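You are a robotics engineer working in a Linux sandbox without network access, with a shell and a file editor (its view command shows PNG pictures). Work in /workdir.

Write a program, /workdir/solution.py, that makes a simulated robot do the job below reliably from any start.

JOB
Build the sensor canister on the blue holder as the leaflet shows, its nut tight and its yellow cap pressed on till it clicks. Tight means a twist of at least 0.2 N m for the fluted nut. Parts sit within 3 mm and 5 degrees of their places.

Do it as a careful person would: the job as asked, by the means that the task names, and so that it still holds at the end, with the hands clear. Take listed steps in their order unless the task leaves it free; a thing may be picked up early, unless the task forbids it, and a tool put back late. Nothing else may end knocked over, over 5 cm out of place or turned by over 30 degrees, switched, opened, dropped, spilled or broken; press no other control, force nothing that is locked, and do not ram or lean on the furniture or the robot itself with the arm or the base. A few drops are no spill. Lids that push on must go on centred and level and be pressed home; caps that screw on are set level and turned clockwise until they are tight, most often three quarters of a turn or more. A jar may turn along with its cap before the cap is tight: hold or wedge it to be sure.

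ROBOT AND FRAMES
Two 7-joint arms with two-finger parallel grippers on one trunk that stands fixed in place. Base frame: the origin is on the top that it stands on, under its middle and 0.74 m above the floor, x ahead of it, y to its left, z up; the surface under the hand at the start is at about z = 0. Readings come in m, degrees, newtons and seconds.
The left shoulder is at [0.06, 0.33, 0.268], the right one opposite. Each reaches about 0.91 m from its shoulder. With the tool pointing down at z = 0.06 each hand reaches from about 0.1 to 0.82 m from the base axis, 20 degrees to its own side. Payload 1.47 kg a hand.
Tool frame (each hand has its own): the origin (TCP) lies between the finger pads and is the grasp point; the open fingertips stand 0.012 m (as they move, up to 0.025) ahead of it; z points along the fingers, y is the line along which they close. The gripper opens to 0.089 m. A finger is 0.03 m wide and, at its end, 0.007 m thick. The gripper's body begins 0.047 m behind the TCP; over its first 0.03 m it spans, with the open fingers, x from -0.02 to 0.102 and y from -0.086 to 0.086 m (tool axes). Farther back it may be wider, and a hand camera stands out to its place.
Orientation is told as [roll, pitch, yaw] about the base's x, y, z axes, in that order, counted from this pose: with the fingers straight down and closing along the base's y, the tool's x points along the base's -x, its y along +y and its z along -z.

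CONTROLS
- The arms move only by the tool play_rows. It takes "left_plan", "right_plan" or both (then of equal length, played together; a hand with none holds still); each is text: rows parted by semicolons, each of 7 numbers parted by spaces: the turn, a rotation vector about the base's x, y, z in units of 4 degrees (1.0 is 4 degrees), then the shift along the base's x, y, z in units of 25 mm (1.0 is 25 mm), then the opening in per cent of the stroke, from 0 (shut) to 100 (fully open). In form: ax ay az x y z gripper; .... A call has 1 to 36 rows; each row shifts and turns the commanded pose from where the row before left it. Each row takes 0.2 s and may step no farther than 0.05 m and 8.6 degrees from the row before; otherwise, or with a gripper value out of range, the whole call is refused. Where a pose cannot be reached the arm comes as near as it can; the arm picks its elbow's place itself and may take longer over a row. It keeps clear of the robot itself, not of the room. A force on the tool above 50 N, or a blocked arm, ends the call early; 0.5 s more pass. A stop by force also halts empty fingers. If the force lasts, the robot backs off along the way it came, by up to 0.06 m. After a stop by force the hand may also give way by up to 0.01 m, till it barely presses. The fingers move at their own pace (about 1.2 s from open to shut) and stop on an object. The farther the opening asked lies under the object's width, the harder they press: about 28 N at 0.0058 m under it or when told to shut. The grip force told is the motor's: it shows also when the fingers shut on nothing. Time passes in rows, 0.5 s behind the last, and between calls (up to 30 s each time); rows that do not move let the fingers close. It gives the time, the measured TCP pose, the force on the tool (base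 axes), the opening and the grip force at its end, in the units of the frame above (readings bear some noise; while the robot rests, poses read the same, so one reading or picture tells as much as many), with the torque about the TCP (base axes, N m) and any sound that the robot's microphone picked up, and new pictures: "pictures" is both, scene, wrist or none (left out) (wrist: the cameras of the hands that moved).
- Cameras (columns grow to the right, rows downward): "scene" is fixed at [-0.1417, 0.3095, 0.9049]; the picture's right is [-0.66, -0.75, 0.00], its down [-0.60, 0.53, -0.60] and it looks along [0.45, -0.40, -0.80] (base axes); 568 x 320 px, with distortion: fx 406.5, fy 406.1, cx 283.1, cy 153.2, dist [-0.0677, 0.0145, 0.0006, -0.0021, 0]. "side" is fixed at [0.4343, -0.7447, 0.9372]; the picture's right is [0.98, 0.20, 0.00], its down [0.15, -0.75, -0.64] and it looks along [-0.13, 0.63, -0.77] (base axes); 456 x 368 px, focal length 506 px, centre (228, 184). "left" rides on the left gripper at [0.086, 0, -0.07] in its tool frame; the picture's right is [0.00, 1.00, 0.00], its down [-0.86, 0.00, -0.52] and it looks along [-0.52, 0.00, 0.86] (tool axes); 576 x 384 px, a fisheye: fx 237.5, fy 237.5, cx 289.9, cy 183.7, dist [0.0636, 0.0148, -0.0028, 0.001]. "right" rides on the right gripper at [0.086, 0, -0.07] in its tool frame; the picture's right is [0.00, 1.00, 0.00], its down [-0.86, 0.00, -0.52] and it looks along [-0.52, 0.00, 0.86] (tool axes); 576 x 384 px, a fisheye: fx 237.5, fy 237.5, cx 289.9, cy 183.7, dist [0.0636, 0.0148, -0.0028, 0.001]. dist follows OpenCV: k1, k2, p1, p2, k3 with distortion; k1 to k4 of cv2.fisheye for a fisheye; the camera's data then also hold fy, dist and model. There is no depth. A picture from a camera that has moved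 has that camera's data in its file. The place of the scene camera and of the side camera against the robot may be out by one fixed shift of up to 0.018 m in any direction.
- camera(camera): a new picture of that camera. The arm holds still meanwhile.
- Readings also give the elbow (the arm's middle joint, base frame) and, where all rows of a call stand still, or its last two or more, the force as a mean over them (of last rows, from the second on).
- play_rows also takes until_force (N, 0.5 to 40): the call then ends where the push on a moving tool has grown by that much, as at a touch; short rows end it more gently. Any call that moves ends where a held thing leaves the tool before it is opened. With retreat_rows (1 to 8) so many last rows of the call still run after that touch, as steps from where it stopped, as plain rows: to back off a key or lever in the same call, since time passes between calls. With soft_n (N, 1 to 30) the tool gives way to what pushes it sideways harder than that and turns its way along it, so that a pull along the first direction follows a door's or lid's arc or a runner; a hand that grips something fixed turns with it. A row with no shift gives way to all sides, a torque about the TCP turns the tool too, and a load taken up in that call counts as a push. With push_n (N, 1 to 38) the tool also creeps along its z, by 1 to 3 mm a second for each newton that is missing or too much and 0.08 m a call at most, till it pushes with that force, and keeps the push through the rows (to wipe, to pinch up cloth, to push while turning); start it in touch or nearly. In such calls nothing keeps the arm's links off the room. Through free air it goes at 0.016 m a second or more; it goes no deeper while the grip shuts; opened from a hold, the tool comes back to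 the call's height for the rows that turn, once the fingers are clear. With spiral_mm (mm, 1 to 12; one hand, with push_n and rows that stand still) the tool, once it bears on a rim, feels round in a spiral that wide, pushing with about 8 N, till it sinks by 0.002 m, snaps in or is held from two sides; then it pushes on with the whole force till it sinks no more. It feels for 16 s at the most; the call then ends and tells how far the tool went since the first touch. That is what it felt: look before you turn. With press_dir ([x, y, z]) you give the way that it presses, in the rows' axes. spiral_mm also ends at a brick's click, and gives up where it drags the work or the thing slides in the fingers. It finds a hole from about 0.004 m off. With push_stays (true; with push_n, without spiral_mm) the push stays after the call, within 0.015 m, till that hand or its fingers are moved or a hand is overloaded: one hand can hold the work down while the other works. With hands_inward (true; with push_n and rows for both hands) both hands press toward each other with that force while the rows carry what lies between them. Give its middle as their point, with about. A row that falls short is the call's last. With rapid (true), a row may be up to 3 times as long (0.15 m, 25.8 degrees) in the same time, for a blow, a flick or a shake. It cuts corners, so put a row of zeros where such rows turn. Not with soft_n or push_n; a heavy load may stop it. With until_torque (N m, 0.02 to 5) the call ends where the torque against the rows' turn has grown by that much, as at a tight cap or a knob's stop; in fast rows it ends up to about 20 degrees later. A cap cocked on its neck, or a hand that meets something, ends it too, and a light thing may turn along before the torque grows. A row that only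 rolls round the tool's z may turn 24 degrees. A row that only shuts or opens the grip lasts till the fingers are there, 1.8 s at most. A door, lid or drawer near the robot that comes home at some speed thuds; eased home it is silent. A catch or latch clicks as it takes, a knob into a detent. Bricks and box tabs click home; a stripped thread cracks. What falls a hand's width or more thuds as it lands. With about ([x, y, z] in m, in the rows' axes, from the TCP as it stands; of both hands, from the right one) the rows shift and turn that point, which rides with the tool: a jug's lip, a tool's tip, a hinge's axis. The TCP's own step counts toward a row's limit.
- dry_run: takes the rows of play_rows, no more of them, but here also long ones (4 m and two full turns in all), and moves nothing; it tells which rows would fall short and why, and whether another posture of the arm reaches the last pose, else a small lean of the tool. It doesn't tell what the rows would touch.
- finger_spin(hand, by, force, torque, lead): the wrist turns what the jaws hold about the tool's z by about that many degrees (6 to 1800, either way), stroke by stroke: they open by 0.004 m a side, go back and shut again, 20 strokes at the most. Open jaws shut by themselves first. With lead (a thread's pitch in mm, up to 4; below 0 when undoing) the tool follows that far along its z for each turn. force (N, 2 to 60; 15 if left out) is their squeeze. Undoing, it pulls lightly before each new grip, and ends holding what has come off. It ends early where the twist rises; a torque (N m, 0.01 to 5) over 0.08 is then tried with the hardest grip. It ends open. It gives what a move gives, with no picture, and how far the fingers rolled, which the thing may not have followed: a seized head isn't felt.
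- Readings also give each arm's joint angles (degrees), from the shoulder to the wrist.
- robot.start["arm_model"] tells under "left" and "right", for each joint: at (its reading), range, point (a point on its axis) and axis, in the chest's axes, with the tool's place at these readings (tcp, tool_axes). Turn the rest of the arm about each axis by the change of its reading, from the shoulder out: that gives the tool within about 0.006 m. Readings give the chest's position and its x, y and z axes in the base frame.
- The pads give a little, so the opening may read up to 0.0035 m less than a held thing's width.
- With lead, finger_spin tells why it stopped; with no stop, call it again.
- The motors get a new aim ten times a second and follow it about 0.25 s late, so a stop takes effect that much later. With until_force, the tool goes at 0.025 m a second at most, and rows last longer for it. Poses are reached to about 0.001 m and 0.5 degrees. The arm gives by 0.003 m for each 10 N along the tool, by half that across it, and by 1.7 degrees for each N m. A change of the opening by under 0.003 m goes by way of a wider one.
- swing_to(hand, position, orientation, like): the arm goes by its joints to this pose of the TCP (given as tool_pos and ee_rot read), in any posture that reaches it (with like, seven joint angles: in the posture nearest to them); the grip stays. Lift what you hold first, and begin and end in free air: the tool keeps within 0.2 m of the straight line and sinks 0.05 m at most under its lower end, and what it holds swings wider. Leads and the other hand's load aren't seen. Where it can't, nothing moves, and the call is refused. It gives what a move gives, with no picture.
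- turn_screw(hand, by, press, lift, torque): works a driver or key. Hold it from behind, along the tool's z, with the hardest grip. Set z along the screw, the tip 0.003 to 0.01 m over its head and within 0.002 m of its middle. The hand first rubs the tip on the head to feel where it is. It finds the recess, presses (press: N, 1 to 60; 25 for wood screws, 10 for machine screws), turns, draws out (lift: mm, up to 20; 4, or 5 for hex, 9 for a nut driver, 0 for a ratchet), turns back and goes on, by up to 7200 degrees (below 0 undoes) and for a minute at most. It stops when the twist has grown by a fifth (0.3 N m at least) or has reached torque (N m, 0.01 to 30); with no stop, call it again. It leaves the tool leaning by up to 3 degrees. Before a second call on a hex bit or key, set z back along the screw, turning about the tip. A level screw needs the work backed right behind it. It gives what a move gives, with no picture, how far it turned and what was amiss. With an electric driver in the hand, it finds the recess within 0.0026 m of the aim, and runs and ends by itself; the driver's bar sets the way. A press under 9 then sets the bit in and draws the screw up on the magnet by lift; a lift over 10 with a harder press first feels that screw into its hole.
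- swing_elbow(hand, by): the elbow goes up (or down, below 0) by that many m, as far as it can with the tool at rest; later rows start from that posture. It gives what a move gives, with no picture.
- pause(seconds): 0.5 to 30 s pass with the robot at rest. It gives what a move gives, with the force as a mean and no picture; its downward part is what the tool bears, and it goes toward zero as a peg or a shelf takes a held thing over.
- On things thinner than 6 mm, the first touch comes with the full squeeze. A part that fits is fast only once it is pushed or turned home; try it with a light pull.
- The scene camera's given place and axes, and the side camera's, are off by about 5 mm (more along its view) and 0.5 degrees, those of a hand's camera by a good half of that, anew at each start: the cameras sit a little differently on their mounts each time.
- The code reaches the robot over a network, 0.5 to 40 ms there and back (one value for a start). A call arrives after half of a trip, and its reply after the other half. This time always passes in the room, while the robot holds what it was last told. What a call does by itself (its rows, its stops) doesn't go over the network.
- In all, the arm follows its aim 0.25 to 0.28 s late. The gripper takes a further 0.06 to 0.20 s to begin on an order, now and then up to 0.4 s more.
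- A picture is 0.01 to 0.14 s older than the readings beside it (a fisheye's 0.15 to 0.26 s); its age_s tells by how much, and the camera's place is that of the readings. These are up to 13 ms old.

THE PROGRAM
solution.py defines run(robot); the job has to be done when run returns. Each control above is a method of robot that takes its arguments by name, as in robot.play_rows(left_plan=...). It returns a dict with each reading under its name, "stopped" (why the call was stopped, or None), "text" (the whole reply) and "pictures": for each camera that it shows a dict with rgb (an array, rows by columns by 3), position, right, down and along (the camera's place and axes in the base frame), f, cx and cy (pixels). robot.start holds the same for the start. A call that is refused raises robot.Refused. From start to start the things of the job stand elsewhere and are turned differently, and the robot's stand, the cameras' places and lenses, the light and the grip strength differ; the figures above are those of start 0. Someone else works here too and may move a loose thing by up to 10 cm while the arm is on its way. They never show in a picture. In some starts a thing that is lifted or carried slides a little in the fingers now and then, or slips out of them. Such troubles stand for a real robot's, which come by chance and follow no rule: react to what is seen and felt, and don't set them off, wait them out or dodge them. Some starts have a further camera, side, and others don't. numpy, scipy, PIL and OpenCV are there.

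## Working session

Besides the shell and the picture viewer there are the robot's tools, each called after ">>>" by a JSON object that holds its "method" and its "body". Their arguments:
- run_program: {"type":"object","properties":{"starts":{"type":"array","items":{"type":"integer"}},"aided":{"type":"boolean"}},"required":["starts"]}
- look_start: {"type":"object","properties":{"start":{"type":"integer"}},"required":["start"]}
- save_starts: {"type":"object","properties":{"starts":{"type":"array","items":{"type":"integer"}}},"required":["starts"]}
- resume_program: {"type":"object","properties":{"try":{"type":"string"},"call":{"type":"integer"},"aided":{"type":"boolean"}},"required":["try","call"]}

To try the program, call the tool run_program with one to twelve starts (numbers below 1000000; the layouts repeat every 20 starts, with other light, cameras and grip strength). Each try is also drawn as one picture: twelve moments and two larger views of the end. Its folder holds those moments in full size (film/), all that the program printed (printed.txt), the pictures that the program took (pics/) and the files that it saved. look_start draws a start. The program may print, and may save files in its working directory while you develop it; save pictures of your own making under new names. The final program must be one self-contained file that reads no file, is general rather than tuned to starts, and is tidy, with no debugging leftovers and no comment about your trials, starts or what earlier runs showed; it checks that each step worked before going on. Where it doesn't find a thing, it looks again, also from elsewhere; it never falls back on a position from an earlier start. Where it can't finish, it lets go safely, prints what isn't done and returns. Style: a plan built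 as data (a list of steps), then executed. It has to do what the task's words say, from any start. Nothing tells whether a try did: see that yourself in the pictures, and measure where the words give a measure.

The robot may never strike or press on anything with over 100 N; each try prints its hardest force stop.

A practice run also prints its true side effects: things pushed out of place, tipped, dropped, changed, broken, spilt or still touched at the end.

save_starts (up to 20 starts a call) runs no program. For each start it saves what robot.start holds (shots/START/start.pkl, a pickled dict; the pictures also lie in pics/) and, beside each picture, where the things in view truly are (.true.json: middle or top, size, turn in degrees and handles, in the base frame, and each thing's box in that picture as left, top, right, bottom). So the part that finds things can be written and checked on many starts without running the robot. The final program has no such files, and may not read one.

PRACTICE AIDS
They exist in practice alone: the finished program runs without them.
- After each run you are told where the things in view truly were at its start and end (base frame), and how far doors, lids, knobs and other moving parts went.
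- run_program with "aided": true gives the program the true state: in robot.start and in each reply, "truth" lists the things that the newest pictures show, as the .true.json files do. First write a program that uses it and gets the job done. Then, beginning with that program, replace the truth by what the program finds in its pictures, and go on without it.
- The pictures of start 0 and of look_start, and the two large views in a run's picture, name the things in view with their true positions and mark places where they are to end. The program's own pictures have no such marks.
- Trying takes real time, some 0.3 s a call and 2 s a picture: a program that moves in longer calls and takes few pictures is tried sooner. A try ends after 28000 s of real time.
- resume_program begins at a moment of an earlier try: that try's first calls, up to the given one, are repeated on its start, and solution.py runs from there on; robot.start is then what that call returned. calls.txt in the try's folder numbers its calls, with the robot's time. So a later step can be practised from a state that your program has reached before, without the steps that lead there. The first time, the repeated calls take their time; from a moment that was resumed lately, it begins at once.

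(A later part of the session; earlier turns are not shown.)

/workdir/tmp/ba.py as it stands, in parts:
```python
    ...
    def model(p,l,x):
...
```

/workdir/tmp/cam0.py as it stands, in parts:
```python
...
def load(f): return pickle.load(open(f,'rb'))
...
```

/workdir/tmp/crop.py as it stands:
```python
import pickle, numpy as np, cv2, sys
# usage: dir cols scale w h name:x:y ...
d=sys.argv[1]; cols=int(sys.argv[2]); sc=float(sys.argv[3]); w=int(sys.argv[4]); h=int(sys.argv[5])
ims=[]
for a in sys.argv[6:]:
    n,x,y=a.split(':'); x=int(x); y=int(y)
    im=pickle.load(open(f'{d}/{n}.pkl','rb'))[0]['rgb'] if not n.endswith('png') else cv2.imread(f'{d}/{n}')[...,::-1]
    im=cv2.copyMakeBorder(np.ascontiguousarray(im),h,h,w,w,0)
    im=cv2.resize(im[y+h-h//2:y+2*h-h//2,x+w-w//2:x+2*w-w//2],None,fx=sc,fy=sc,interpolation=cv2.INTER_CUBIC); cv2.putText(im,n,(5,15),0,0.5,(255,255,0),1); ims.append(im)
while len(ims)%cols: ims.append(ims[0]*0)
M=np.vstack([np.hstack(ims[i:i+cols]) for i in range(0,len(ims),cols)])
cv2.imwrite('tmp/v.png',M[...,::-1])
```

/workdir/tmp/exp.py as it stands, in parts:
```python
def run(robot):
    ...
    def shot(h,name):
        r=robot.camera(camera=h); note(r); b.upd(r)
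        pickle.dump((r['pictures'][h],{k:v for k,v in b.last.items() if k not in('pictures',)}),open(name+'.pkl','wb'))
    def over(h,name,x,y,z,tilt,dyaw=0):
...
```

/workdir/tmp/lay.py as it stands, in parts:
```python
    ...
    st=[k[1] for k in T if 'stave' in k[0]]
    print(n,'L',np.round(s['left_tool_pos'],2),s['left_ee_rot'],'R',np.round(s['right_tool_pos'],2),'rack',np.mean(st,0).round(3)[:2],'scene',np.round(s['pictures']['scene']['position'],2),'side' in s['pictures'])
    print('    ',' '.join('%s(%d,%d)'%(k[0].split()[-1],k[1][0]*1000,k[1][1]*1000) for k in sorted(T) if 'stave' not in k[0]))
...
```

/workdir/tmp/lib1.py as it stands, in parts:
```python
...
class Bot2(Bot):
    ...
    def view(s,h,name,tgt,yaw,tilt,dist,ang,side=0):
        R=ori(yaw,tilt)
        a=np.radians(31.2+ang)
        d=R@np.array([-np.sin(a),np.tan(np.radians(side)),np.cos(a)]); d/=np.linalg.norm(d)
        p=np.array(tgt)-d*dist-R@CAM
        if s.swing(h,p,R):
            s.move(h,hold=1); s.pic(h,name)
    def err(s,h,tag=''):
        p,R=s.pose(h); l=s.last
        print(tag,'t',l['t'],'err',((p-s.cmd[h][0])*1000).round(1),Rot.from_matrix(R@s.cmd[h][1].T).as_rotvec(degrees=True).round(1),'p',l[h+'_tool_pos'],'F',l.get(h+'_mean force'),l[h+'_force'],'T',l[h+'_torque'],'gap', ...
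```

View /workdir/tmp/v.png

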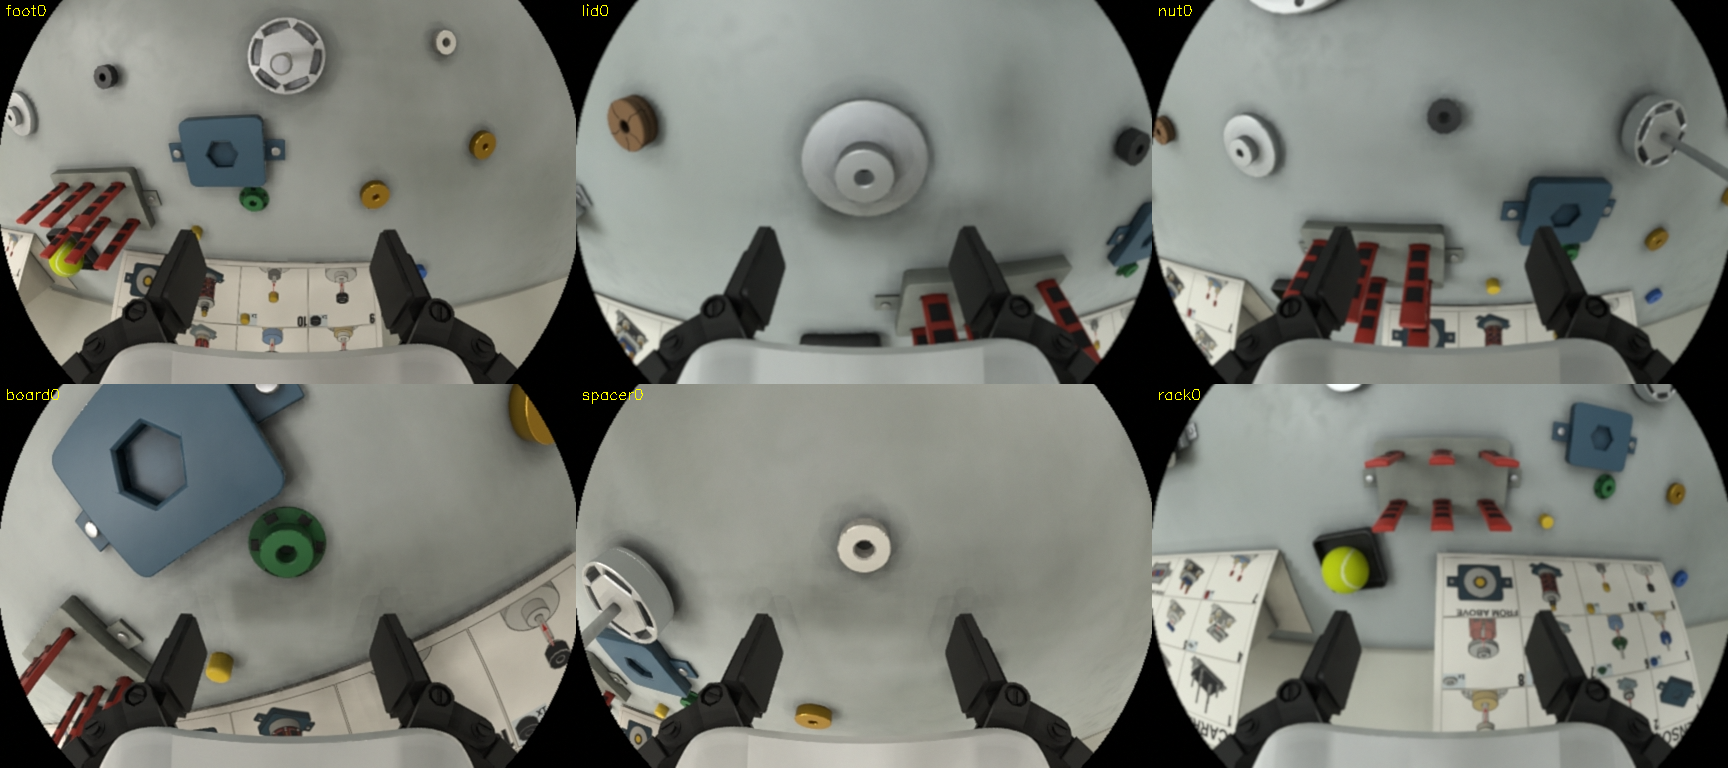

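```bash
mkdir -p /workdir/src; cd /workdir; cat > src/a_base.py <<'E'
"""Builds the sensor canister on its holder with two arms and their hand cameras.

Lengths are in metres and angles in degrees unless a name says otherwise.
"""
from collections import namedtuple

import cv2
import numpy as np
from scipy import ndimage
from scipy.optimize import least_squares
from scipy.spatial.transform import Rotation

cv2.setNumThreads(1)

MM = 1e-3
UP = np.array([0.0, 0.0, 1.0])
FINGERS_DOWN = np.diag([-1.0, 1.0, -1.0])


class Trouble(Exception):
    """A step cannot be finished."""


# ---------------------------------------------------------------- geometry

def vec(*values):
    return np.array(values, float)


def unit(v):
    return v / (np.linalg.norm(v, axis=-1, keepdims=True) + 1e-12)


def turn(rotvec):
    return cv2.Rodrigues(np.radians(np.asarray(rotvec, float)))[0]


def turn_between(a, b):
    """Rotation vector that takes orientation a to b."""
    return Rotation.from_matrix(b @ a.T).as_rotvec(degrees=True)


def about_z(angle):
    return turn([0, 0, angle])


def attitude(yaw, tilt=0.0):
    """Tool orientation; a positive tilt lifts the camera's side."""
    return about_z(yaw) @ turn([0, tilt, 0]) @ FINGERS_DOWN


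def wrap(angle, period=360.0):
    return (angle + period / 2) % period - period / 2


def bearing(v):
    return np.degrees(np.arctan2(v[1], v[0]))


def flat_distance(a, b):
    return np.linalg.norm((np.asarray(a) - b)[..., :2], axis=-1)


def grid(*axes):
    return np.stack(np.meshgrid(*axes, indexing='ij'), -1)


class Pose(namedtuple('Pose', 'p R')):
    """Place and orientation of a frame."""

    @staticmethod
    def upright(x, y, z=0.0, yaw=0.0):
        return Pose(vec(x, y, z), about_z(yaw))

    @property
    def yaw(self):
        return bearing(self.R[:, 0])

    def world(self, points):
        return np.asarray(points) @ self.R.T + self.p

    def local(self, points):
        return (np.asarray(points) - self.p) @ self.R

    def shifted(self, offset):
        return Pose(self.p + offset, self.R)

    def inverse(self):
        return Pose(-self.p @ self.R, self.R.T)

    def __matmul__(self, other):
        return Pose(self.world(other.p), self.R @ other.R)


# ---------------------------------------------------------------- the hand's shape

def tip_reach(gap):
    """How far the fingertips stand ahead of the TCP at this opening."""
    return 0.0252 - 0.059 + np.sqrt(0.059 ** 2 - ((gap - 0.015) / 2) ** 2)


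def hand_boxes(gap):
    """The hand as boxes (lowest corner, highest corner) in the tool frame."""
    g, tip = gap / 2 / MM, tip_reach(gap) / MM
    elbow = 57 + 0.75 * g
    finger = [(-15, g, tip - 41, 15, g + 7, tip),
              (-9, g, tip - 41, 9, g + 14, tip - 10),
              (-11, g - 2, tip - 56, 11, g + 24, tip - 38),
              (-9, 0, -75, 9, (g + 24 + elbow) / 2, tip - 52),
              (-9, 0, -85, 9, elbow, tip - 62)]
    other = [(x0, -y1, z0, x1, -y0, z1) for x0, y0, z0, x1, y1, z1 in finger]
    body = [(-29, -55, -85, 29, 55, -47),
            (-38, -55, -155, 38, 55, -85),
            (-61, -18, -126, -30, 18, -79),
            (30, -12, -135, 85, 12, -90),
            (71, -16, -104, 113, 16, -64)]
    return np.array(finger + other + body).reshape(-1, 2, 3) * MM


def box_corners(boxes):
    pick = grid(*[[0, 1]] * 3).reshape(8, 3)
    return boxes[:, :1] + pick * (boxes[:, 1:] - boxes[:, :1])
E
cat > src/b_view.py <<'E'


# ---------------------------------------------------------------- pictures

class Lens:
    """A hand camera: its fisheye model and its mount, which calibration corrects."""

    def __init__(self, picture, tool):
        self.focal = vec(picture['f'], picture['fy'])
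        self.centre = vec(picture['cx'], picture['cy'])
        self.dist = np.asarray(picture['dist'], float)
        axes = Rotation.from_matrix(np.array([picture[k] for k in ('right', 'down', 'along')]).T)
        self.nominal = tool.inverse() @ Pose(np.asarray(picture['position'], float), axes.as_matrix())
        self.correct(np.zeros(6))

    def correct(self, error):
        self.error = np.array(error)
        self.mount = self.nominal @ Pose(self.error[:3] * MM, turn(self.error[3:]))

    def project(self, points):
        radial = np.hypot(points[..., 0], points[..., 1]) + 1e-9
        angle = np.minimum(np.arctan2(radial, points[..., 2]), 1.5)
        a2, k = angle * angle, self.dist
        scale = angle * (1 + a2 * (k[0] + a2 * (k[1] + a2 * (k[2] + a2 * k[3])))) / radial
        return points[..., :2] * scale[..., None] * self.focal + self.centre


def sample(image, uv, interpolation=cv2.INTER_LINEAR):
    """Values of the image at pixel places of any shape; zero outside it."""
    flat = uv.reshape(-1, 2).astype(np.float32)
    padded = np.pad(flat, ((0, -len(flat) % 256), (0, 0))).reshape(-1, 256, 2)
    values = cv2.remap(image, padded, None, interpolation)
    return values.reshape(-1, *image.shape[2:])[:len(flat)].reshape(uv.shape[:-1] + image.shape[2:])


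class View:
    """One hand picture. Its colours are logarithms, so that differences are contrasts."""

    def __init__(self, lens, rgb, tool, gap):
        self.lens, self.tool, self.gap = lens, tool, gap
        self.image = cv2.GaussianBlur(np.log(rgb.astype(np.float32) + 12), (0, 0), 0.6)
        self.open = np.zeros(rgb.shape[:2], np.uint8)
        cv2.circle(self.open, tuple(int(c) for c in lens.centre), rgb.shape[1] // 2 - 8, 1, -1)
        self.open[:2] = self.open[-2:] = 0
        self.field = self.open.copy()
        for corners in box_corners(hand_boxes(gap))[:-4]:
            self.hide(tool.world(corners), 7)

    @property
    def camera(self):
        return self.tool @ self.lens.mount

    def project(self, points):
        return self.lens.project(self.camera.local(points))

    def hide(self, points, margin=3):
        """Masks what the convex hull of these points covers."""
        hull = cv2.convexHull(self.project(points).reshape(-1, 2).round().astype(np.int32))
        cv2.fillConvexPoly(self.open, hull, 0)
        cv2.polylines(self.open, [hull], True, 0, 2 * margin)

    def shows(self, points):
        return sample(self.open, self.project(points), cv2.INTER_NEAREST) > 0

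    def colours(self, points):
        return sample(self.image, self.project(points))

    def edges_in_picture(self, points, tangents):
        """Pixel places of edge points, and normals that point to the right of the edges' run."""
        uv = self.project(points)
        run = unit(self.project(points + 1e-4 * tangents) - uv)
        return uv, np.stack([-run[..., 1], run[..., 0]], -1)

    def contrast(self, uv, normals):
        """Colour step across edges."""
        return sample(self.image, uv + 0.75 * normals) - sample(self.image, uv - 0.75 * normals)


# ---------------------------------------------------------------- fitting edge models

Edges = namedtuple('Edges', 'points tangents weights')


def join(*edges):
    return Edges(*(np.concatenate(field) for field in zip(*edges)))


def line(a, b, count, weight=1.0):
    a, b = np.asarray(a, float), np.asarray(b, float)
    return Edges(np.linspace(a, b, count), np.tile(unit(b - a), (count, 1)), np.full(count, weight))


def circle(radius, z, count=36, weight=1.0):
    a = np.arange(count) * 2 * np.pi / count
    c, s, zero = np.cos(a), np.sin(a), np.zeros(count)
    return Edges(np.c_[radius * c, radius * s, zero + z], np.c_[-s, c, zero], zero + weight)


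def moved(edges, pose):
    return Edges(pose.world(edges.points), edges.tangents @ pose.R.T, edges.weights)


def edge_support(view, edges, shifts=np.zeros((1, 3)), faint=0.05):
    """For each shift of the model: the weight of edges that the picture bears out, and of those in view."""
    uv, normals = view.edges_in_picture(edges.points + shifts[:, None], edges.tangents)
    across = (view.contrast(uv, normals) ** 2).mean(-1)
    along = (view.contrast(uv, normals[..., ::-1] * (1, -1)) ** 2).mean(-1)
    weights = edges.weights * sample(view.open, uv, cv2.INTER_NEAREST)
    borne = (across - along) / (across + along + faint ** 2)
    return (borne * weights).sum(1), weights.sum(1)


def match(views, model, pose, shifts=np.zeros((1, 3))):
    """Share (up to 1) of the model's edges found at the pose, for each shift of it."""
    borne, seen = sum(np.array(edge_support(v, model(pose, v.camera.p), shifts)) for v in views)
    return borne / (seen + 5)


def best_shift(views, model, pose, reach, step):
    steps = np.arange(-reach, reach + step / 2, step)
    shifts = grid(steps, steps, [0.0]).reshape(-1, 3)
    scores = match(views, model, pose, shifts)
    return pose.shifted(shifts[scores.argmax()]), scores.max()


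def nearest_edges(view, edges, reach):
    """The strongest colour step within reach (pixels) of each edge point: place, normal, weight."""
    uv, normals = view.edges_in_picture(edges.points, edges.tangents)
    offsets = np.arange(-reach - 0.5, reach + 0.51, 0.5)
    steps = view.contrast(uv[:, None] + offsets[:, None] * normals[:, None], normals[:, None])
    strength = np.sqrt((steps ** 2).mean(-1))
    peak = (strength[:, 1:-1] >= strength[:, :-2]) & (strength[:, 1:-1] >= strength[:, 2:])
    rating = peak * np.sqrt(strength[:, 1:-1]) * np.exp(-0.5 * (offsets[1:-1] / reach) ** 2)
    rows, best = np.arange(len(uv)), rating.argmax(1) + 1
    before, top, after = (strength[rows, best + k] for k in (-1, 0, 1))
    offset = offsets[best] + 0.25 * np.clip((before - after) / (before - 2 * top + after - 1e-9), -2, 2)
    weights = edges.weights * (rating.max(1) > 0) * top ** 2 / (top ** 2 + 0.06 ** 2)
    return uv + offset[:, None] * normals, normals, weights * sample(view.open, uv, cv2.INTER_NEAREST)


def fit_edges(views, model, pose_of, start, spread, reaches=(2.5, 1.5)):
    """Adjusts the parameters of pose_of until the model's edges lie on those of the pictures."""
    start = x = np.array(start, float)
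    for reach in reaches:
        pose = pose_of(x)
        shapes = [model(pose, v.camera.p) for v in views]
        found = [nearest_edges(v, e, reach) for v, e in zip(views, shapes)]
        points = [pose.local(e.points) for e in shapes]

        def misses(y):
            at = pose_of(y)
            return np.concatenate([((v.project(at.world(p)) - uv) * normals).sum(1) * weights
                                   for v, p, (uv, normals, weights) in zip(views, points, found)]
                                  + [0.3 * (y - start) / spread])

        x = least_squares(misses, x, loss='cauchy', f_scale=0.4, x_scale=spread, max_nfev=15).x
    pose_of(x)
    return x


def fit_upright(views, model, pose, turns=False, reaches=(2.5, 1.5)):
    """Refines the place (and yaw) of a thing that stands upright at a known height."""
    def pose_of(x):
        return Pose(pose.p + vec(x[0], x[1], 0) * MM, about_z(x[2] if turns else 0) @ pose.R)
    return pose_of(fit_edges(views, model, pose_of, np.zeros(3), vec(5, 5, 5), reaches))
E
cat > tmp/dev.py <<'E'
import sys,glob,pickle,os,time
for _f in sorted(glob.glob('/workdir/src/*.py')): exec(compile(open(_f).read(),_f,'exec'))
np.set_printoptions(precision=2,suppress=True,linewidth=200)
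def tool_of(l,h): return Pose(np.array(l[h+'_tool_pos']),Rotation.from_euler('xyz',l[h+'_ee_rot'],degrees=True).as_matrix()@FINGERS_DOWN)
RUNS={int(d.split('start')[-1]):d for d in sorted(glob.glob('/workdir/runs/01[23]_start*'))}
NAMES='R1 L1 L2 R2 R3 RN0 RN1 RN2 LN0 LN1 LN2'.split()
def load_survey(n,mode='tool'):
    s=pickle.load(open(f'/workdir/shots/{n}/start.pkl','rb'))
    lens={h:Lens(s['pictures'][h],tool_of(s,h)) for h in ('left','right')}
    V={}
    for k in NAMES:
        p,l=pickle.load(open(f'{RUNS[n]}/{k}.pkl','rb')); h='right' if k[0]=='R' else 'left'
        t=tool_of(l,h)
        if mode=='cam': t=t@Lens(p,t).nominal@lens[h].nominal.inverse()
        V[k]=View(lens[h],p['rgb'],t,l[h+'_finger_gap']); V[k].rgb=p['rgb']
    T,H,a=pickle.load(open(f'{RUNS[n]}/truth.pkl','rb'))
    return V,lens,T,Pose.upright(H[0],H[1],0,np.degrees(a))
def show(ims,cols=None,f='/workdir/tmp/v.png'):
    ims=[i if i.dtype==np.uint8 else np.clip(i*255,0,255).astype(np.uint8) for i in ims]
    ims=[i if i.ndim==3 else np.dstack([i]*3) for i in ims]; cols=cols or len(ims)
    H=max(i.shape[0] for i in ims); W=max(i.shape[1] for i in ims)
    ims=[cv2.copyMakeBorder(np.ascontiguousarray(i),0,H-i.shape[0],0,W-i.shape[1],0) for i in ims]
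    while len(ims)%cols: ims.append(ims[0]*0)
    cv2.imwrite(f,np.vstack([np.hstack(ims[i:i+cols]) for i in range(0,len(ims),cols)])[...,::-1])
def crop(v,X,pts=None,half=40,scale=4,label='',gamma=1):
    c=v.project(np.array(X,float)).round().astype(int)
    M=np.array([[scale,0,(half-c[0])*scale],[0,scale,(half-c[1])*scale]],float)
    im=cv2.warpAffine(v.rgb,M,(int(2*half*scale),int(2*half*scale)),flags=cv2.INTER_CUBIC)
    if gamma!=1: im=(255*(im/255.)**(1/gamma)).astype(np.uint8)
    if pts is not None:
        if isinstance(pts,Edges): pts=pts.points[pts.weights>0]
        for u in (v.project(pts)-c+half)*scale: cv2.circle(im,(int(round(u[0])),int(round(u[1]))),1 if scale>5 else 0,(255,0,255),-1)
    cv2.putText(im,label,(3,12),0,0.4,(255,255,0)); return im
E
cat > tmp/t.py <<'E'
exec(open('/workdir/tmp/dev.py').read())
for n in range(20):
    s=pickle.load(open(f'/workdir/shots/{n}/start.pkl','rb'))
    if n<5:
      for h in ('left','right'):
        l=Lens(s['pictures'][h],tool_of(s,h)); print(l.nominal.p*1000,Rotation.from_matrix(l.nominal.R).as_euler('zyx',degrees=True))
ims=[]
for n in (0,5):
    V,lens,T,H=load_survey(n)
    for k in ('R1','L1'):
        im=V[k].rgb.copy(); im[...,0]=np.where(V[k].open,im[...,0],255); ims.append(im)
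show(ims,2)
E
python tmp/t.py
```

```text
[ 87.1  -0.6 -69.8] [ 89.96 -31.18  -0.04]
[ 86.4  -0.1 -69.8] [ 89.98 -31.18  -0.03]
[ 85.68  -0.87 -70.15] [ 89.92 -31.06  -0.07]
[ 86.1    0.15 -70.  ] [ 89.89 -31.1   -0.1 ]
[ 85.1   0.4 -69.7] [ 90.07 -31.29  -0.02]
[ 86.2    0.15 -70.1 ] [ 89.96 -31.29  -0.07]
[ 85.5  -0.2 -69.7] [ 90.13 -31.1    0.06]
[ 86.1  -0.1 -70. ] [ 90.12 -31.08   0.06]
[ 86.1   0.6 -69.7] [ 89.95 -31.23   0.  ]
[ 86.38   0.35 -69.65] [ 89.9  -31.15   0.02]
```

View /workdir/tmp/v.png

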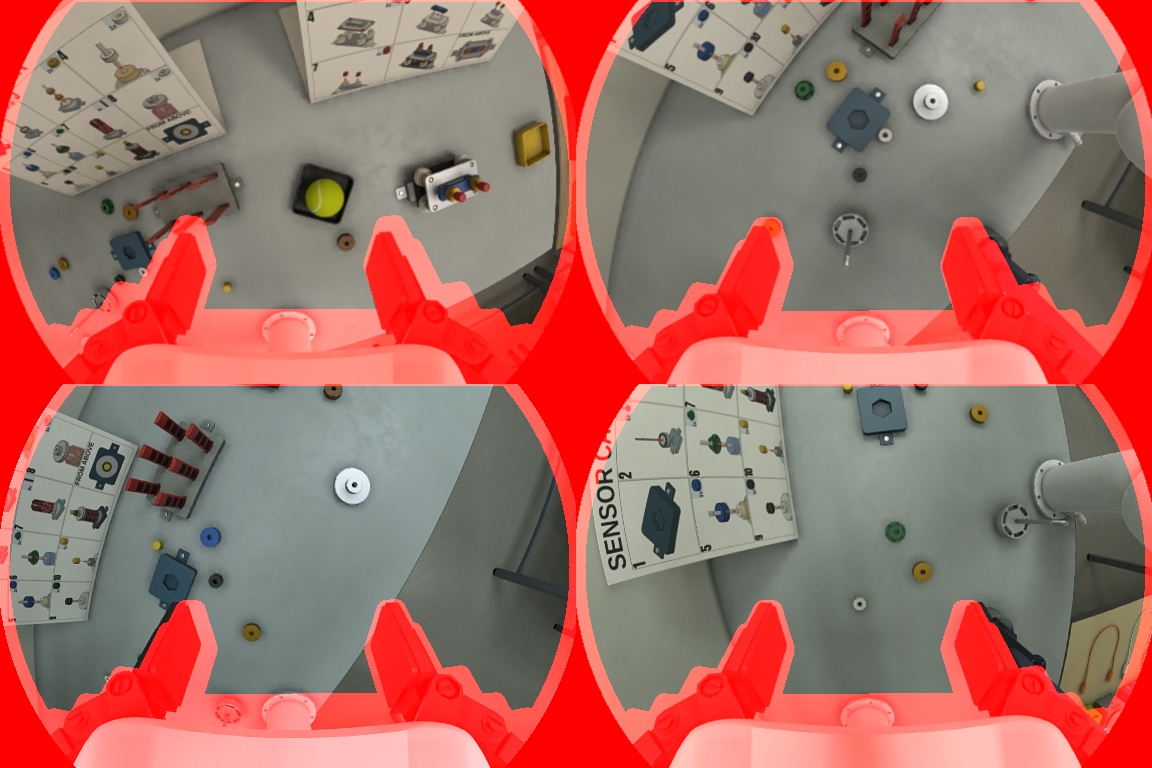

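```bash
cd /workdir; python - <<'E'
import re
s=open('src/b_view.py').read()
s=s.replace('''    def __init__(self, picture, tool):
''','''    def __init__(self, picture):
''').replace('''        axes = Rotation.from_matrix(np.array([picture[k] for k in ('right', 'down', 'along')]).T)
        self.nominal = tool.inverse() @ Pose(np.asarray(picture['position'], float), axes.as_matrix())
''','').replace('self.nominal @','CAMERA_MOUNT @')
s=s.replace('''class Lens:''','''CAMERA_MOUNT = Pose(vec(0.086, 0, -0.07), turn([0, -31.2, 0]) @ about_z(90))


class Lens:''')
s=s.replace('''    @property
    def camera(self):''','''        table = grid(np.arange(0.1, 0.55, 0.01), np.arange(-0.55, 0.35, 0.01), [0.0]).reshape(-1, 3)
        seen = self.shows(table)
        if seen.any():
            self.image -= np.median(self.colours(table[seen]), 0)

    @property
    def camera(self):''').replace('''7)

        table''','''7)
        table''')
open('src/b_view.py','w').write(s)
s=open('tmp/dev.py').read()
s=s.replace("Lens(s['pictures'][h],tool_of(s,h))","Lens(s['pictures'][h])").replace("if mode=='cam': t=t@Lens(p,t).nominal@lens[h].nominal.inverse()","if mode=='cam': t=Pose(p['position'],Rotation.from_matrix(np.array([p[k] for k in ('right','down','along')]).T).as_matrix())@CAMERA_MOUNT.inverse()")
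open('tmp/dev.py','w').write(s)
E
cat > src/c_things.py <<'E'


# ---------------------------------------------------------------- what things look like

HOLDER_HALF = vec(0.040, 0.045)
HOLDER_TOP = 0.014


def holder_edges(pose, eye):
    """The holder's outline: top edges on the far sides, bottom edges on the near ones."""
    x, y = HOLDER_HALF
    sides = [((x, -0.033), (x, 0.033), 20), ((0.030, y), (0.016, y), 6), ((-0.016, y), (-0.030, y), 6)]
    local_eye, edges = pose.local(eye), []
    for sign in (1, -1):
        for a, b, count in sides:
            a, b = sign * vec(*a), sign * vec(*b)
            near = (local_eye[:2] - a) @ vec(b[1] - a[1], a[0] - b[0]) > 0
            z = 0 if near else HOLDER_TOP
            edges.append(line([*a, z], [*b, z], count, 0.4 if near else 1.0))
    return moved(join(*edges), pose)
E
cat > src/d_find.py <<'E'


# ---------------------------------------------------------------- finding things

def work_area(step, z=0.0):
    return grid(np.arange(-0.05, 0.8, step), np.arange(-0.8, 0.55, step), [z])[:, :, 0]


def colour_votes(views, points, test):
    """Share of the views in which the colour at each point passes the test."""
    seen = np.array([v.shows(points) for v in views])
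    passed = np.array([test(v.colours(points)) for v in views])
    return (passed & seen).sum(0) / (seen.sum(0) + 0.5)


def is_holder_blue(c):
    return (c[..., 2] - c[..., 0] > 0.15) & (c[..., 2] - c[..., 1] < 0.35) & (c[..., 0] < -0.15)


def find_holder(views):
    """Rough pose of the holder, its x pointing away from the robot; None if it is not seen."""
    points = work_area(0.005, HOLDER_TOP)
    votes = cv2.blur(colour_votes(views, points, is_holder_blue), (13, 13))
    if votes.max() < 0.35:
        return None
    x, y, _ = points[votes > 0.95 * votes.max()].mean(0)
    view = min(views, key=lambda v: flat_distance(v.camera.p, [x, y, 0]) + 1 - v.shows(vec(x, y, 0)))
    trials = [best_shift([view], holder_edges, Pose.upright(x, y, 0, yaw), 0.018, 0.002)
              for yaw in range(-72, 108, 6)]
    pose, _ = max(trials, key=lambda trial: trial[1])
    return fit_upright([view], holder_edges, pose, turns=True)


def calibrate(views, holder):
    """Fits the cameras' mounts and the holder's pose together. Returns the pose and the misfit (pixels)."""
    views = [v for v in views if v.shows(holder_edges(holder, v.camera.p).points).mean() > 0.7]
    lenses = list(dict.fromkeys(v.lens for v in views))
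    guesses = [best_shift([v], holder_edges, holder, 0.016, 0.002)[0] for v in views]
    guesses = [fit_upright([v], holder_edges, g, turns=True) for v, g in zip(views, guesses)]
    spread = np.r_[50, 50, 20, 1, np.tile([4, 4, 4, 0.4, 0.4, 0.4], len(lenses))]
    x = np.concatenate([np.zeros(4)] + [lens.error for lens in lenses])

    def pose_of(y):
        for lens, error in zip(lenses, y[4:].reshape(-1, 6)):
            lens.correct(error)
        return Pose(holder.p + vec(y[0], y[1], 0) * MM, about_z(y[2]) @ holder.R)

    for _ in range(2):
        shapes = [holder_edges(g, v.camera.p) for v, g in zip(views, guesses)]
        found = [nearest_edges(v, e, 1.5) for v, e in zip(views, shapes)]
        points = [g.local(e.points) for g, e in zip(guesses, shapes)]

        def misses(y):
            pose = pose_of(y)
            return np.concatenate([(((v.project(pose.world(p)) - uv) * normals).sum(1) + y[3]) * weights
                                   for v, p, (uv, normals, weights) in zip(views, points, found)] + [y / spread])

        result = least_squares(misses, x, loss='soft_l1', f_scale=0.3, x_scale=spread)
        x = result.x
        guesses = [pose_of(x)] * len(views)
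    return guesses[0], np.median(np.abs(result.fun))
E
cat > tmp/t.py <<'E'
exec(open('/workdir/tmp/dev.py').read())
C={}
for n in sorted(RUNS):
    V,lens,T,H=load_survey(n); t0=time.time()
    h=find_holder([V[k] for k in NAMES[:5]]); t1=time.time()
    out=''
    for mode in ('tool','cam'):
      V,lens,T,H=load_survey(n,mode)
      for a in 'RL':
        hh,m=calibrate([V[k] for k in NAMES if k[0]==a],h); e=lens['right' if a=='R' else 'left'].error
        out+=' | %s %.2f %.2f'%((hh.p-H.p)[:2]*1000,hh.yaw-H.yaw,m)
    print(n,(h.p-H.p)[:2]*1000,'%.1f %.1fs'%(h.yaw-H.yaw,t1-t0),out)
E
python tmp/t.py
```

```text
0 [4.05 3.81] -0.4 0.6s  | [1.21 2.09] 0.20 0.20 | [-0.55  0.61] 0.12 0.15 | [1.48 1.78] 0.21 0.18 | [-0.54 -0.04] 0.15 0.15
1 [ 1.64 -3.01] -0.1 0.6s  | [0.77 1.63] 0.18 0.24 | [0.42 0.51] 0.45 0.16 | [0.44 2.02] 0.24 0.21 | [0.14 0.1 ] 0.36 0.15
2 [-2.11  1.04] 0.4 0.7s  | [ 0.03 -0.49] 0.06 0.16 | [0.28 0.28] 0.25 0.19 | [ 0.93 -0.07] -0.16 0.17 | [1.71 0.76] 0.25 0.19
3 [1.04 2.29] 0.1 0.6s  | [0.48 0.99] 0.32 0.20 | [0.49 0.1 ] 0.24 0.15 | [0.31 1.35] 0.29 0.18 | [0.99 0.08] 0.24 0.15
4 [3.63 2.53] 0.1 0.6s  | [0.12 0.81] -0.01 0.16 | [ 0.11 -0.26] 0.17 0.19 | [0.34 0.77] 0.08 0.16 | [0.86 0.31] 0.22 0.20
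5 [3.54 5.2 ] 0.1 0.6s  | [ 0.4  -0.33] 0.24 0.22 | [ 0.63 -0.2 ] 0.34 0.16 | [ 0.39 -0.07] 0.27 0.21 | [-0.34 -0.58] 0.26 0.18
6 [ 2.05 -4.6 ] 0.0 0.6s  | [0.29 0.46] 0.01 0.13 | [1.   0.08] 0.27 0.16 | [0.24 0.24] -0.08 0.13 | [0.74 1.11] 0.23 0.15
7 [-0.48  3.01] 0.8 0.7s  | [0.37 0.12] 0.49 0.24 | [ 0.29 -1.1 ] -0.36 0.12 | [ 0.58 -0.03] 0.36 0.24 | [-0.54 -1.72] -0.49 0.13
8 [0.95 1.18] -0.0 0.6s  | [0.77 0.72] -0.09 0.23 | [0.67 0.15] 0.15 0.16 | [0.36 1.01] 0.30 0.25 | [1.84 0.31] 0.31 0.16
9 [-3.08 -0.29] 0.9 0.6s  | [0.16 0.31] 0.53 0.21 | [-0.48 -0.85] -0.36 0.18 | [0.27 0.39] 0.51 0.18 | [-0.37 -0.15] -0.36 0.18
10 [2.25 1.  ] -0.4 0.7s  | [-0.39  0.16] 0.32 0.22 | [-0.46 -0.41] -0.23 0.16 | [-0.38 -0.14] 0.48 0.26 | [-0.6  -1.77] -0.26 0.15
11 [-3.8  3.9] 0.3 0.7s  | [ 0.93 -0.2 ] 0.16 0.18 | [0.4  0.26] 0.23 0.14 | [1.41 0.2 ] 0.22 0.20 | [ 0.25 -0.33] 0.06 0.13
12 [-1.08  3.19] 0.2 0.7s  | [-0.25  0.04] 0.13 0.22 | [1.56 0.35] 0.92 0.16 | [ 0.51 -0.19] 0.29 0.19 | [ 1.95 -0.86] 0.95 0.16
13 [1.94 4.87] 0.3 0.5s  | [-1.37  1.  ] 1.15 0.19 | [-0.94 -0.63] -0.27 0.24 | [-1.26  0.61] 1.09 0.18 | [ 0.09 -1.34] -0.24 0.27
14 [-4.54  2.7 ] 0.3 0.6s  | [-0.5  1. ] 0.71 0.16 | [0.35 0.23] 0.25 0.20 | [-1.25  1.26] 1.03 0.19 | [-0.69  0.82] 0.27 0.21
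18 [4.41 0.19] -0.1 0.6s  | [0.73 0.94] 0.41 0.18 | [-0.1   0.23] 0.19 0.12 | [0.99 1.24] 0.45 0.20 | [ 0.59 -0.02] 0.19 0.12
```

```bash
cd /workdir; cat > tmp/t.py <<'E'
exec(open('/workdir/tmp/dev.py').read())
ims=[]
for n in (0,13):
    V,lens,T,H=load_survey(n)
    hh,m=calibrate([V[k] for k in NAMES if k[0]=='R'],H); print(lens['right'].error)
    for k in ('R2','RN0','RN1'):
        v=V[k]; e=holder_edges(hh,v.camera.p); im=crop(v,hh.p+[0,0,0.007],e,half=60,scale=4.5,label=k)
        uv,nn,w=nearest_edges(v,e,1.5); c=v.project(hh.p+[0,0,0.007]).round()
        for u in (uv-c+60)*4.5: cv2.circle(im,(int(round(u[0])),int(round(u[1]))),1,(0,255,0),-1)
        ims.append(im)
show(ims,3)
E
python tmp/t.py
```

```text
[-0.81 -0.4  -7.41  0.53  0.68  0.42]
[-5.13  6.17  0.14  0.    0.94 -0.86]
```

View /workdir/tmp/v.png

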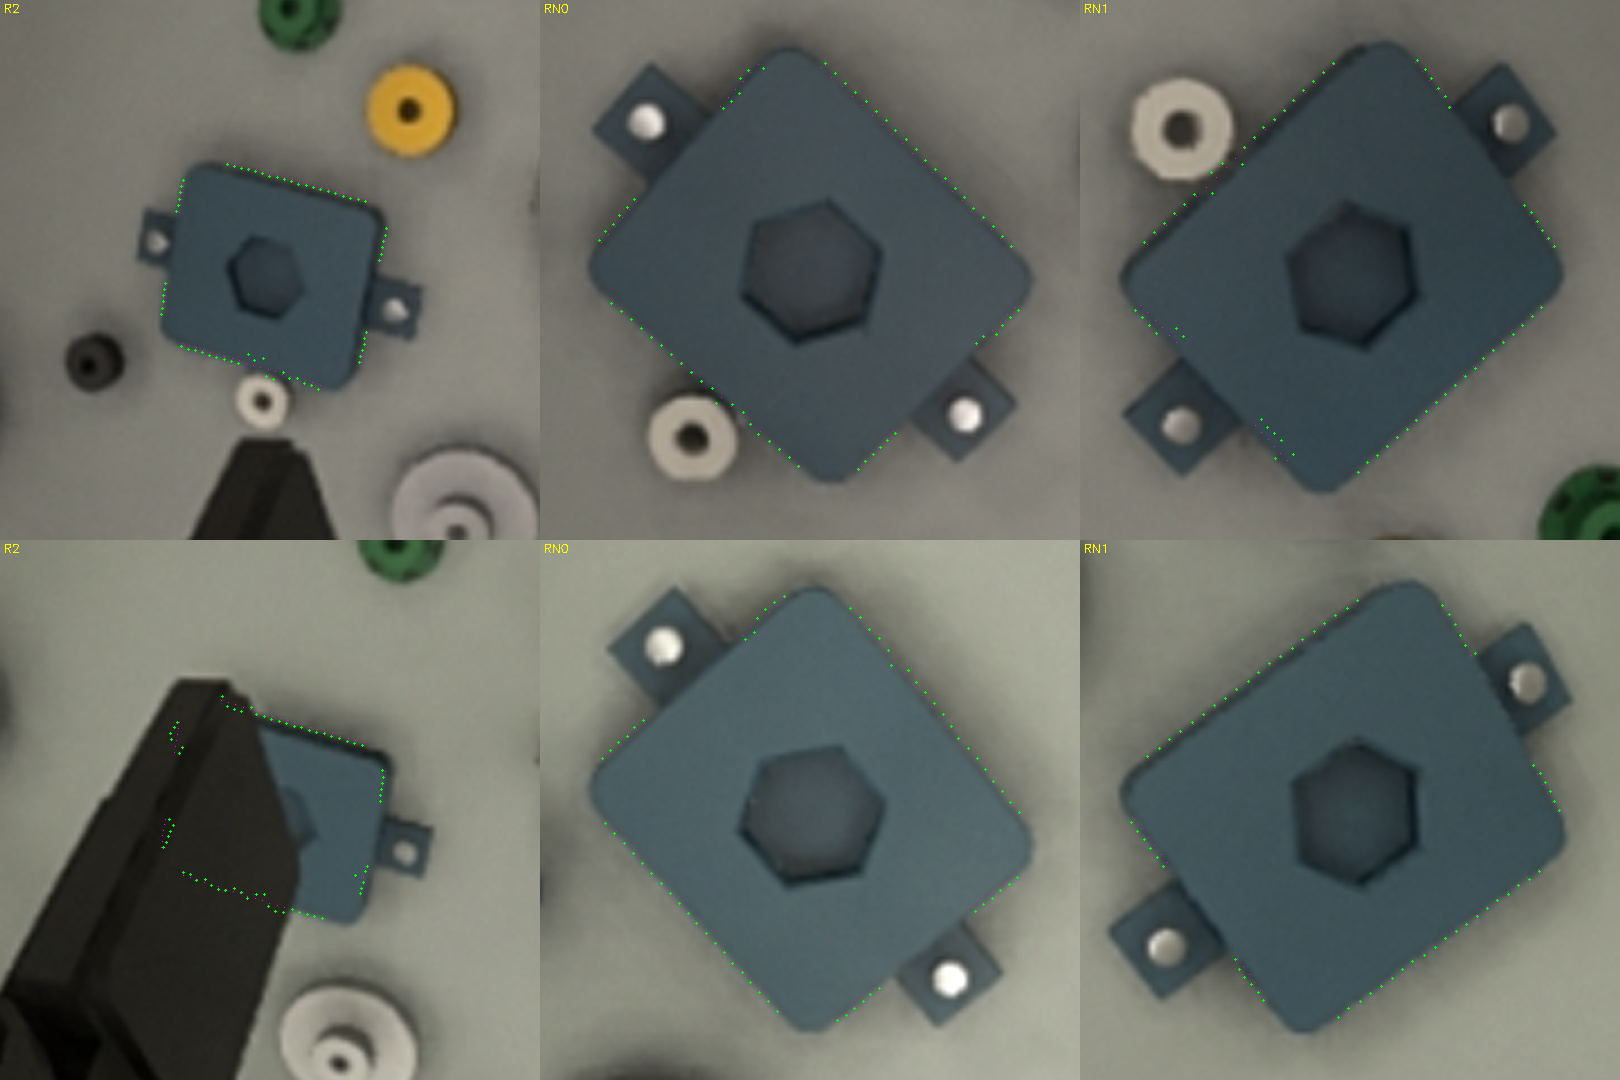

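```bash
cd /workdir; cat > tmp/t.py <<'E'
exec(open('/workdir/tmp/dev.py').read())
K={'ballast disc':(0.012,0.012),'nylon spacer':(0.0085,0.010),'ring battery':(0.012,0.014),'logger board':(0.0085,0.012),'canister lid':(0.024,0.011),'fluted nut':(0.009,0.016),'marker cap':(0.004,0.016),'canister foot':(0.014,0.028)}
S={k:[] for k in K}; S['holder']=[]; S['stave']=[]; CAL={}
for n in sorted(RUNS):
    V,lens,T,H=load_survey(n)
    for a in 'RL': calibrate([V[k] for k in NAMES if k[0]==a],H)
    CAL[n]={h:l.error for h,l in lens.items()}
    for t in T+[dict(name='holder',centre=H.p)]:
        if t['name'] in K: r,z=K[t['name']]; k=t['name']
        elif t['name']=='holder': r,z=0.028,0.014; k='holder'
        elif 'stave' in t['name']: r,z=0.001,0.104; k='stave'
        else: continue
        P=circle(r,z).points+[*t['centre'][:2],0]
        c=[np.median(v.colours(P),0) for v in V.values() if v.shows(P).all() and flat_distance(v.camera.p,P[0])<0.8*v.camera.p[2]]
        if c: S[k].append(np.median(c,0))
        else: print('unseen',n,k,t['centre'])
pickle.dump(CAL,open('tmp/cal0.pkl','wb'))
for k,c in S.items():
    c=np.array(c); f=np.c_[c.mean(1),c[:,0]-c[:,2],c[:,1]-(c[:,0]+c[:,2])/2]
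    print('%-14s'%k,len(c),'bright',np.percentile(f[:,0],[0,50,100]),'warm',np.percentile(f[:,1],[0,50,100]),'green',np.percentile(f[:,2],[0,50,100]))
E
python tmp/t.py; python tmp/crop.py runs/007_start4 4 2.5 170 150 disc0:290:200 spacer0:290:200 battery0:290:200 board0:290:200; cp tmp/v.png tmp/v1.png; ls runs/00[6-9]_start4/*.pkl runs/01[01]_start4/*.pkl | xargs -n1 basename | tr '\n' ' '
```

```text
ballast disc   32 bright [-0.63 -0.43 -0.05] warm [1.09 1.18 1.24] green [0.3  0.33 0.36]
nylon spacer   16 bright [0.08 0.28 0.34] warm [0.03 0.05 0.06] green [-0.02 -0.01 -0.01]
ring battery   16 bright [-0.53 -0.42 -0.2 ] warm [-0.91 -0.85 -0.59] green [-0.1  -0.07 -0.06]
logger board   16 bright [-0.77 -0.62 -0.53] warm [-0.13 -0.1  -0.08] green [0.32 0.37 0.41]
canister lid   16 bright [-0.01  0.37  0.59] warm [-0.04 -0.02  0.01] green [-0.06 -0.03 -0.02]
fluted nut     16 bright [-0.89 -0.68 -0.53] warm [-0.02 -0.01  0.  ] green [-0.04 -0.02 -0.01]
marker cap     16 bright [-0.14  0.    0.08] warm [0.54 0.92 1.1 ] green [0.17 0.29 0.37]
canister foot  16 bright [-0.14  0.01  0.29] warm [-0.02  0.    0.03] green [-0.03 -0.01 -0.  ]
holder         16 bright [-0.48 -0.43 -0.38] warm [-0.37 -0.34 -0.31] green [0.   0.02 0.03]
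stave          96 bright [-0.65 -0.42 -0.08] warm [0.32 0.8  0.98] green [-0.45 -0.35 -0.16]
inhand.pkl under0.pkl under1.pkl battery0.pkl board0.pkl disc0.pkl disc1.pkl footin.pkl footover.pkl spacer0.pkl after0.pkl after1.pkl after2.pkl after3.pkl after4.pkl after5.pkl over0.pkl over1.pkl over2.pkl over3.pkl over4.pkl over5.pkl pre0.pkl pre1.pkl pre2.pkl pre3.pkl pre4.pkl pre5.pkl rackA.pkl rackB.pkl rackC.pkl top.pkl lidA.pkl lidB.pkl lidC.pkl lidD.pkl lidE.pkl lidunder.pkl nutA.pkl nutB.pkl capA.pkl capB.pkl 
```

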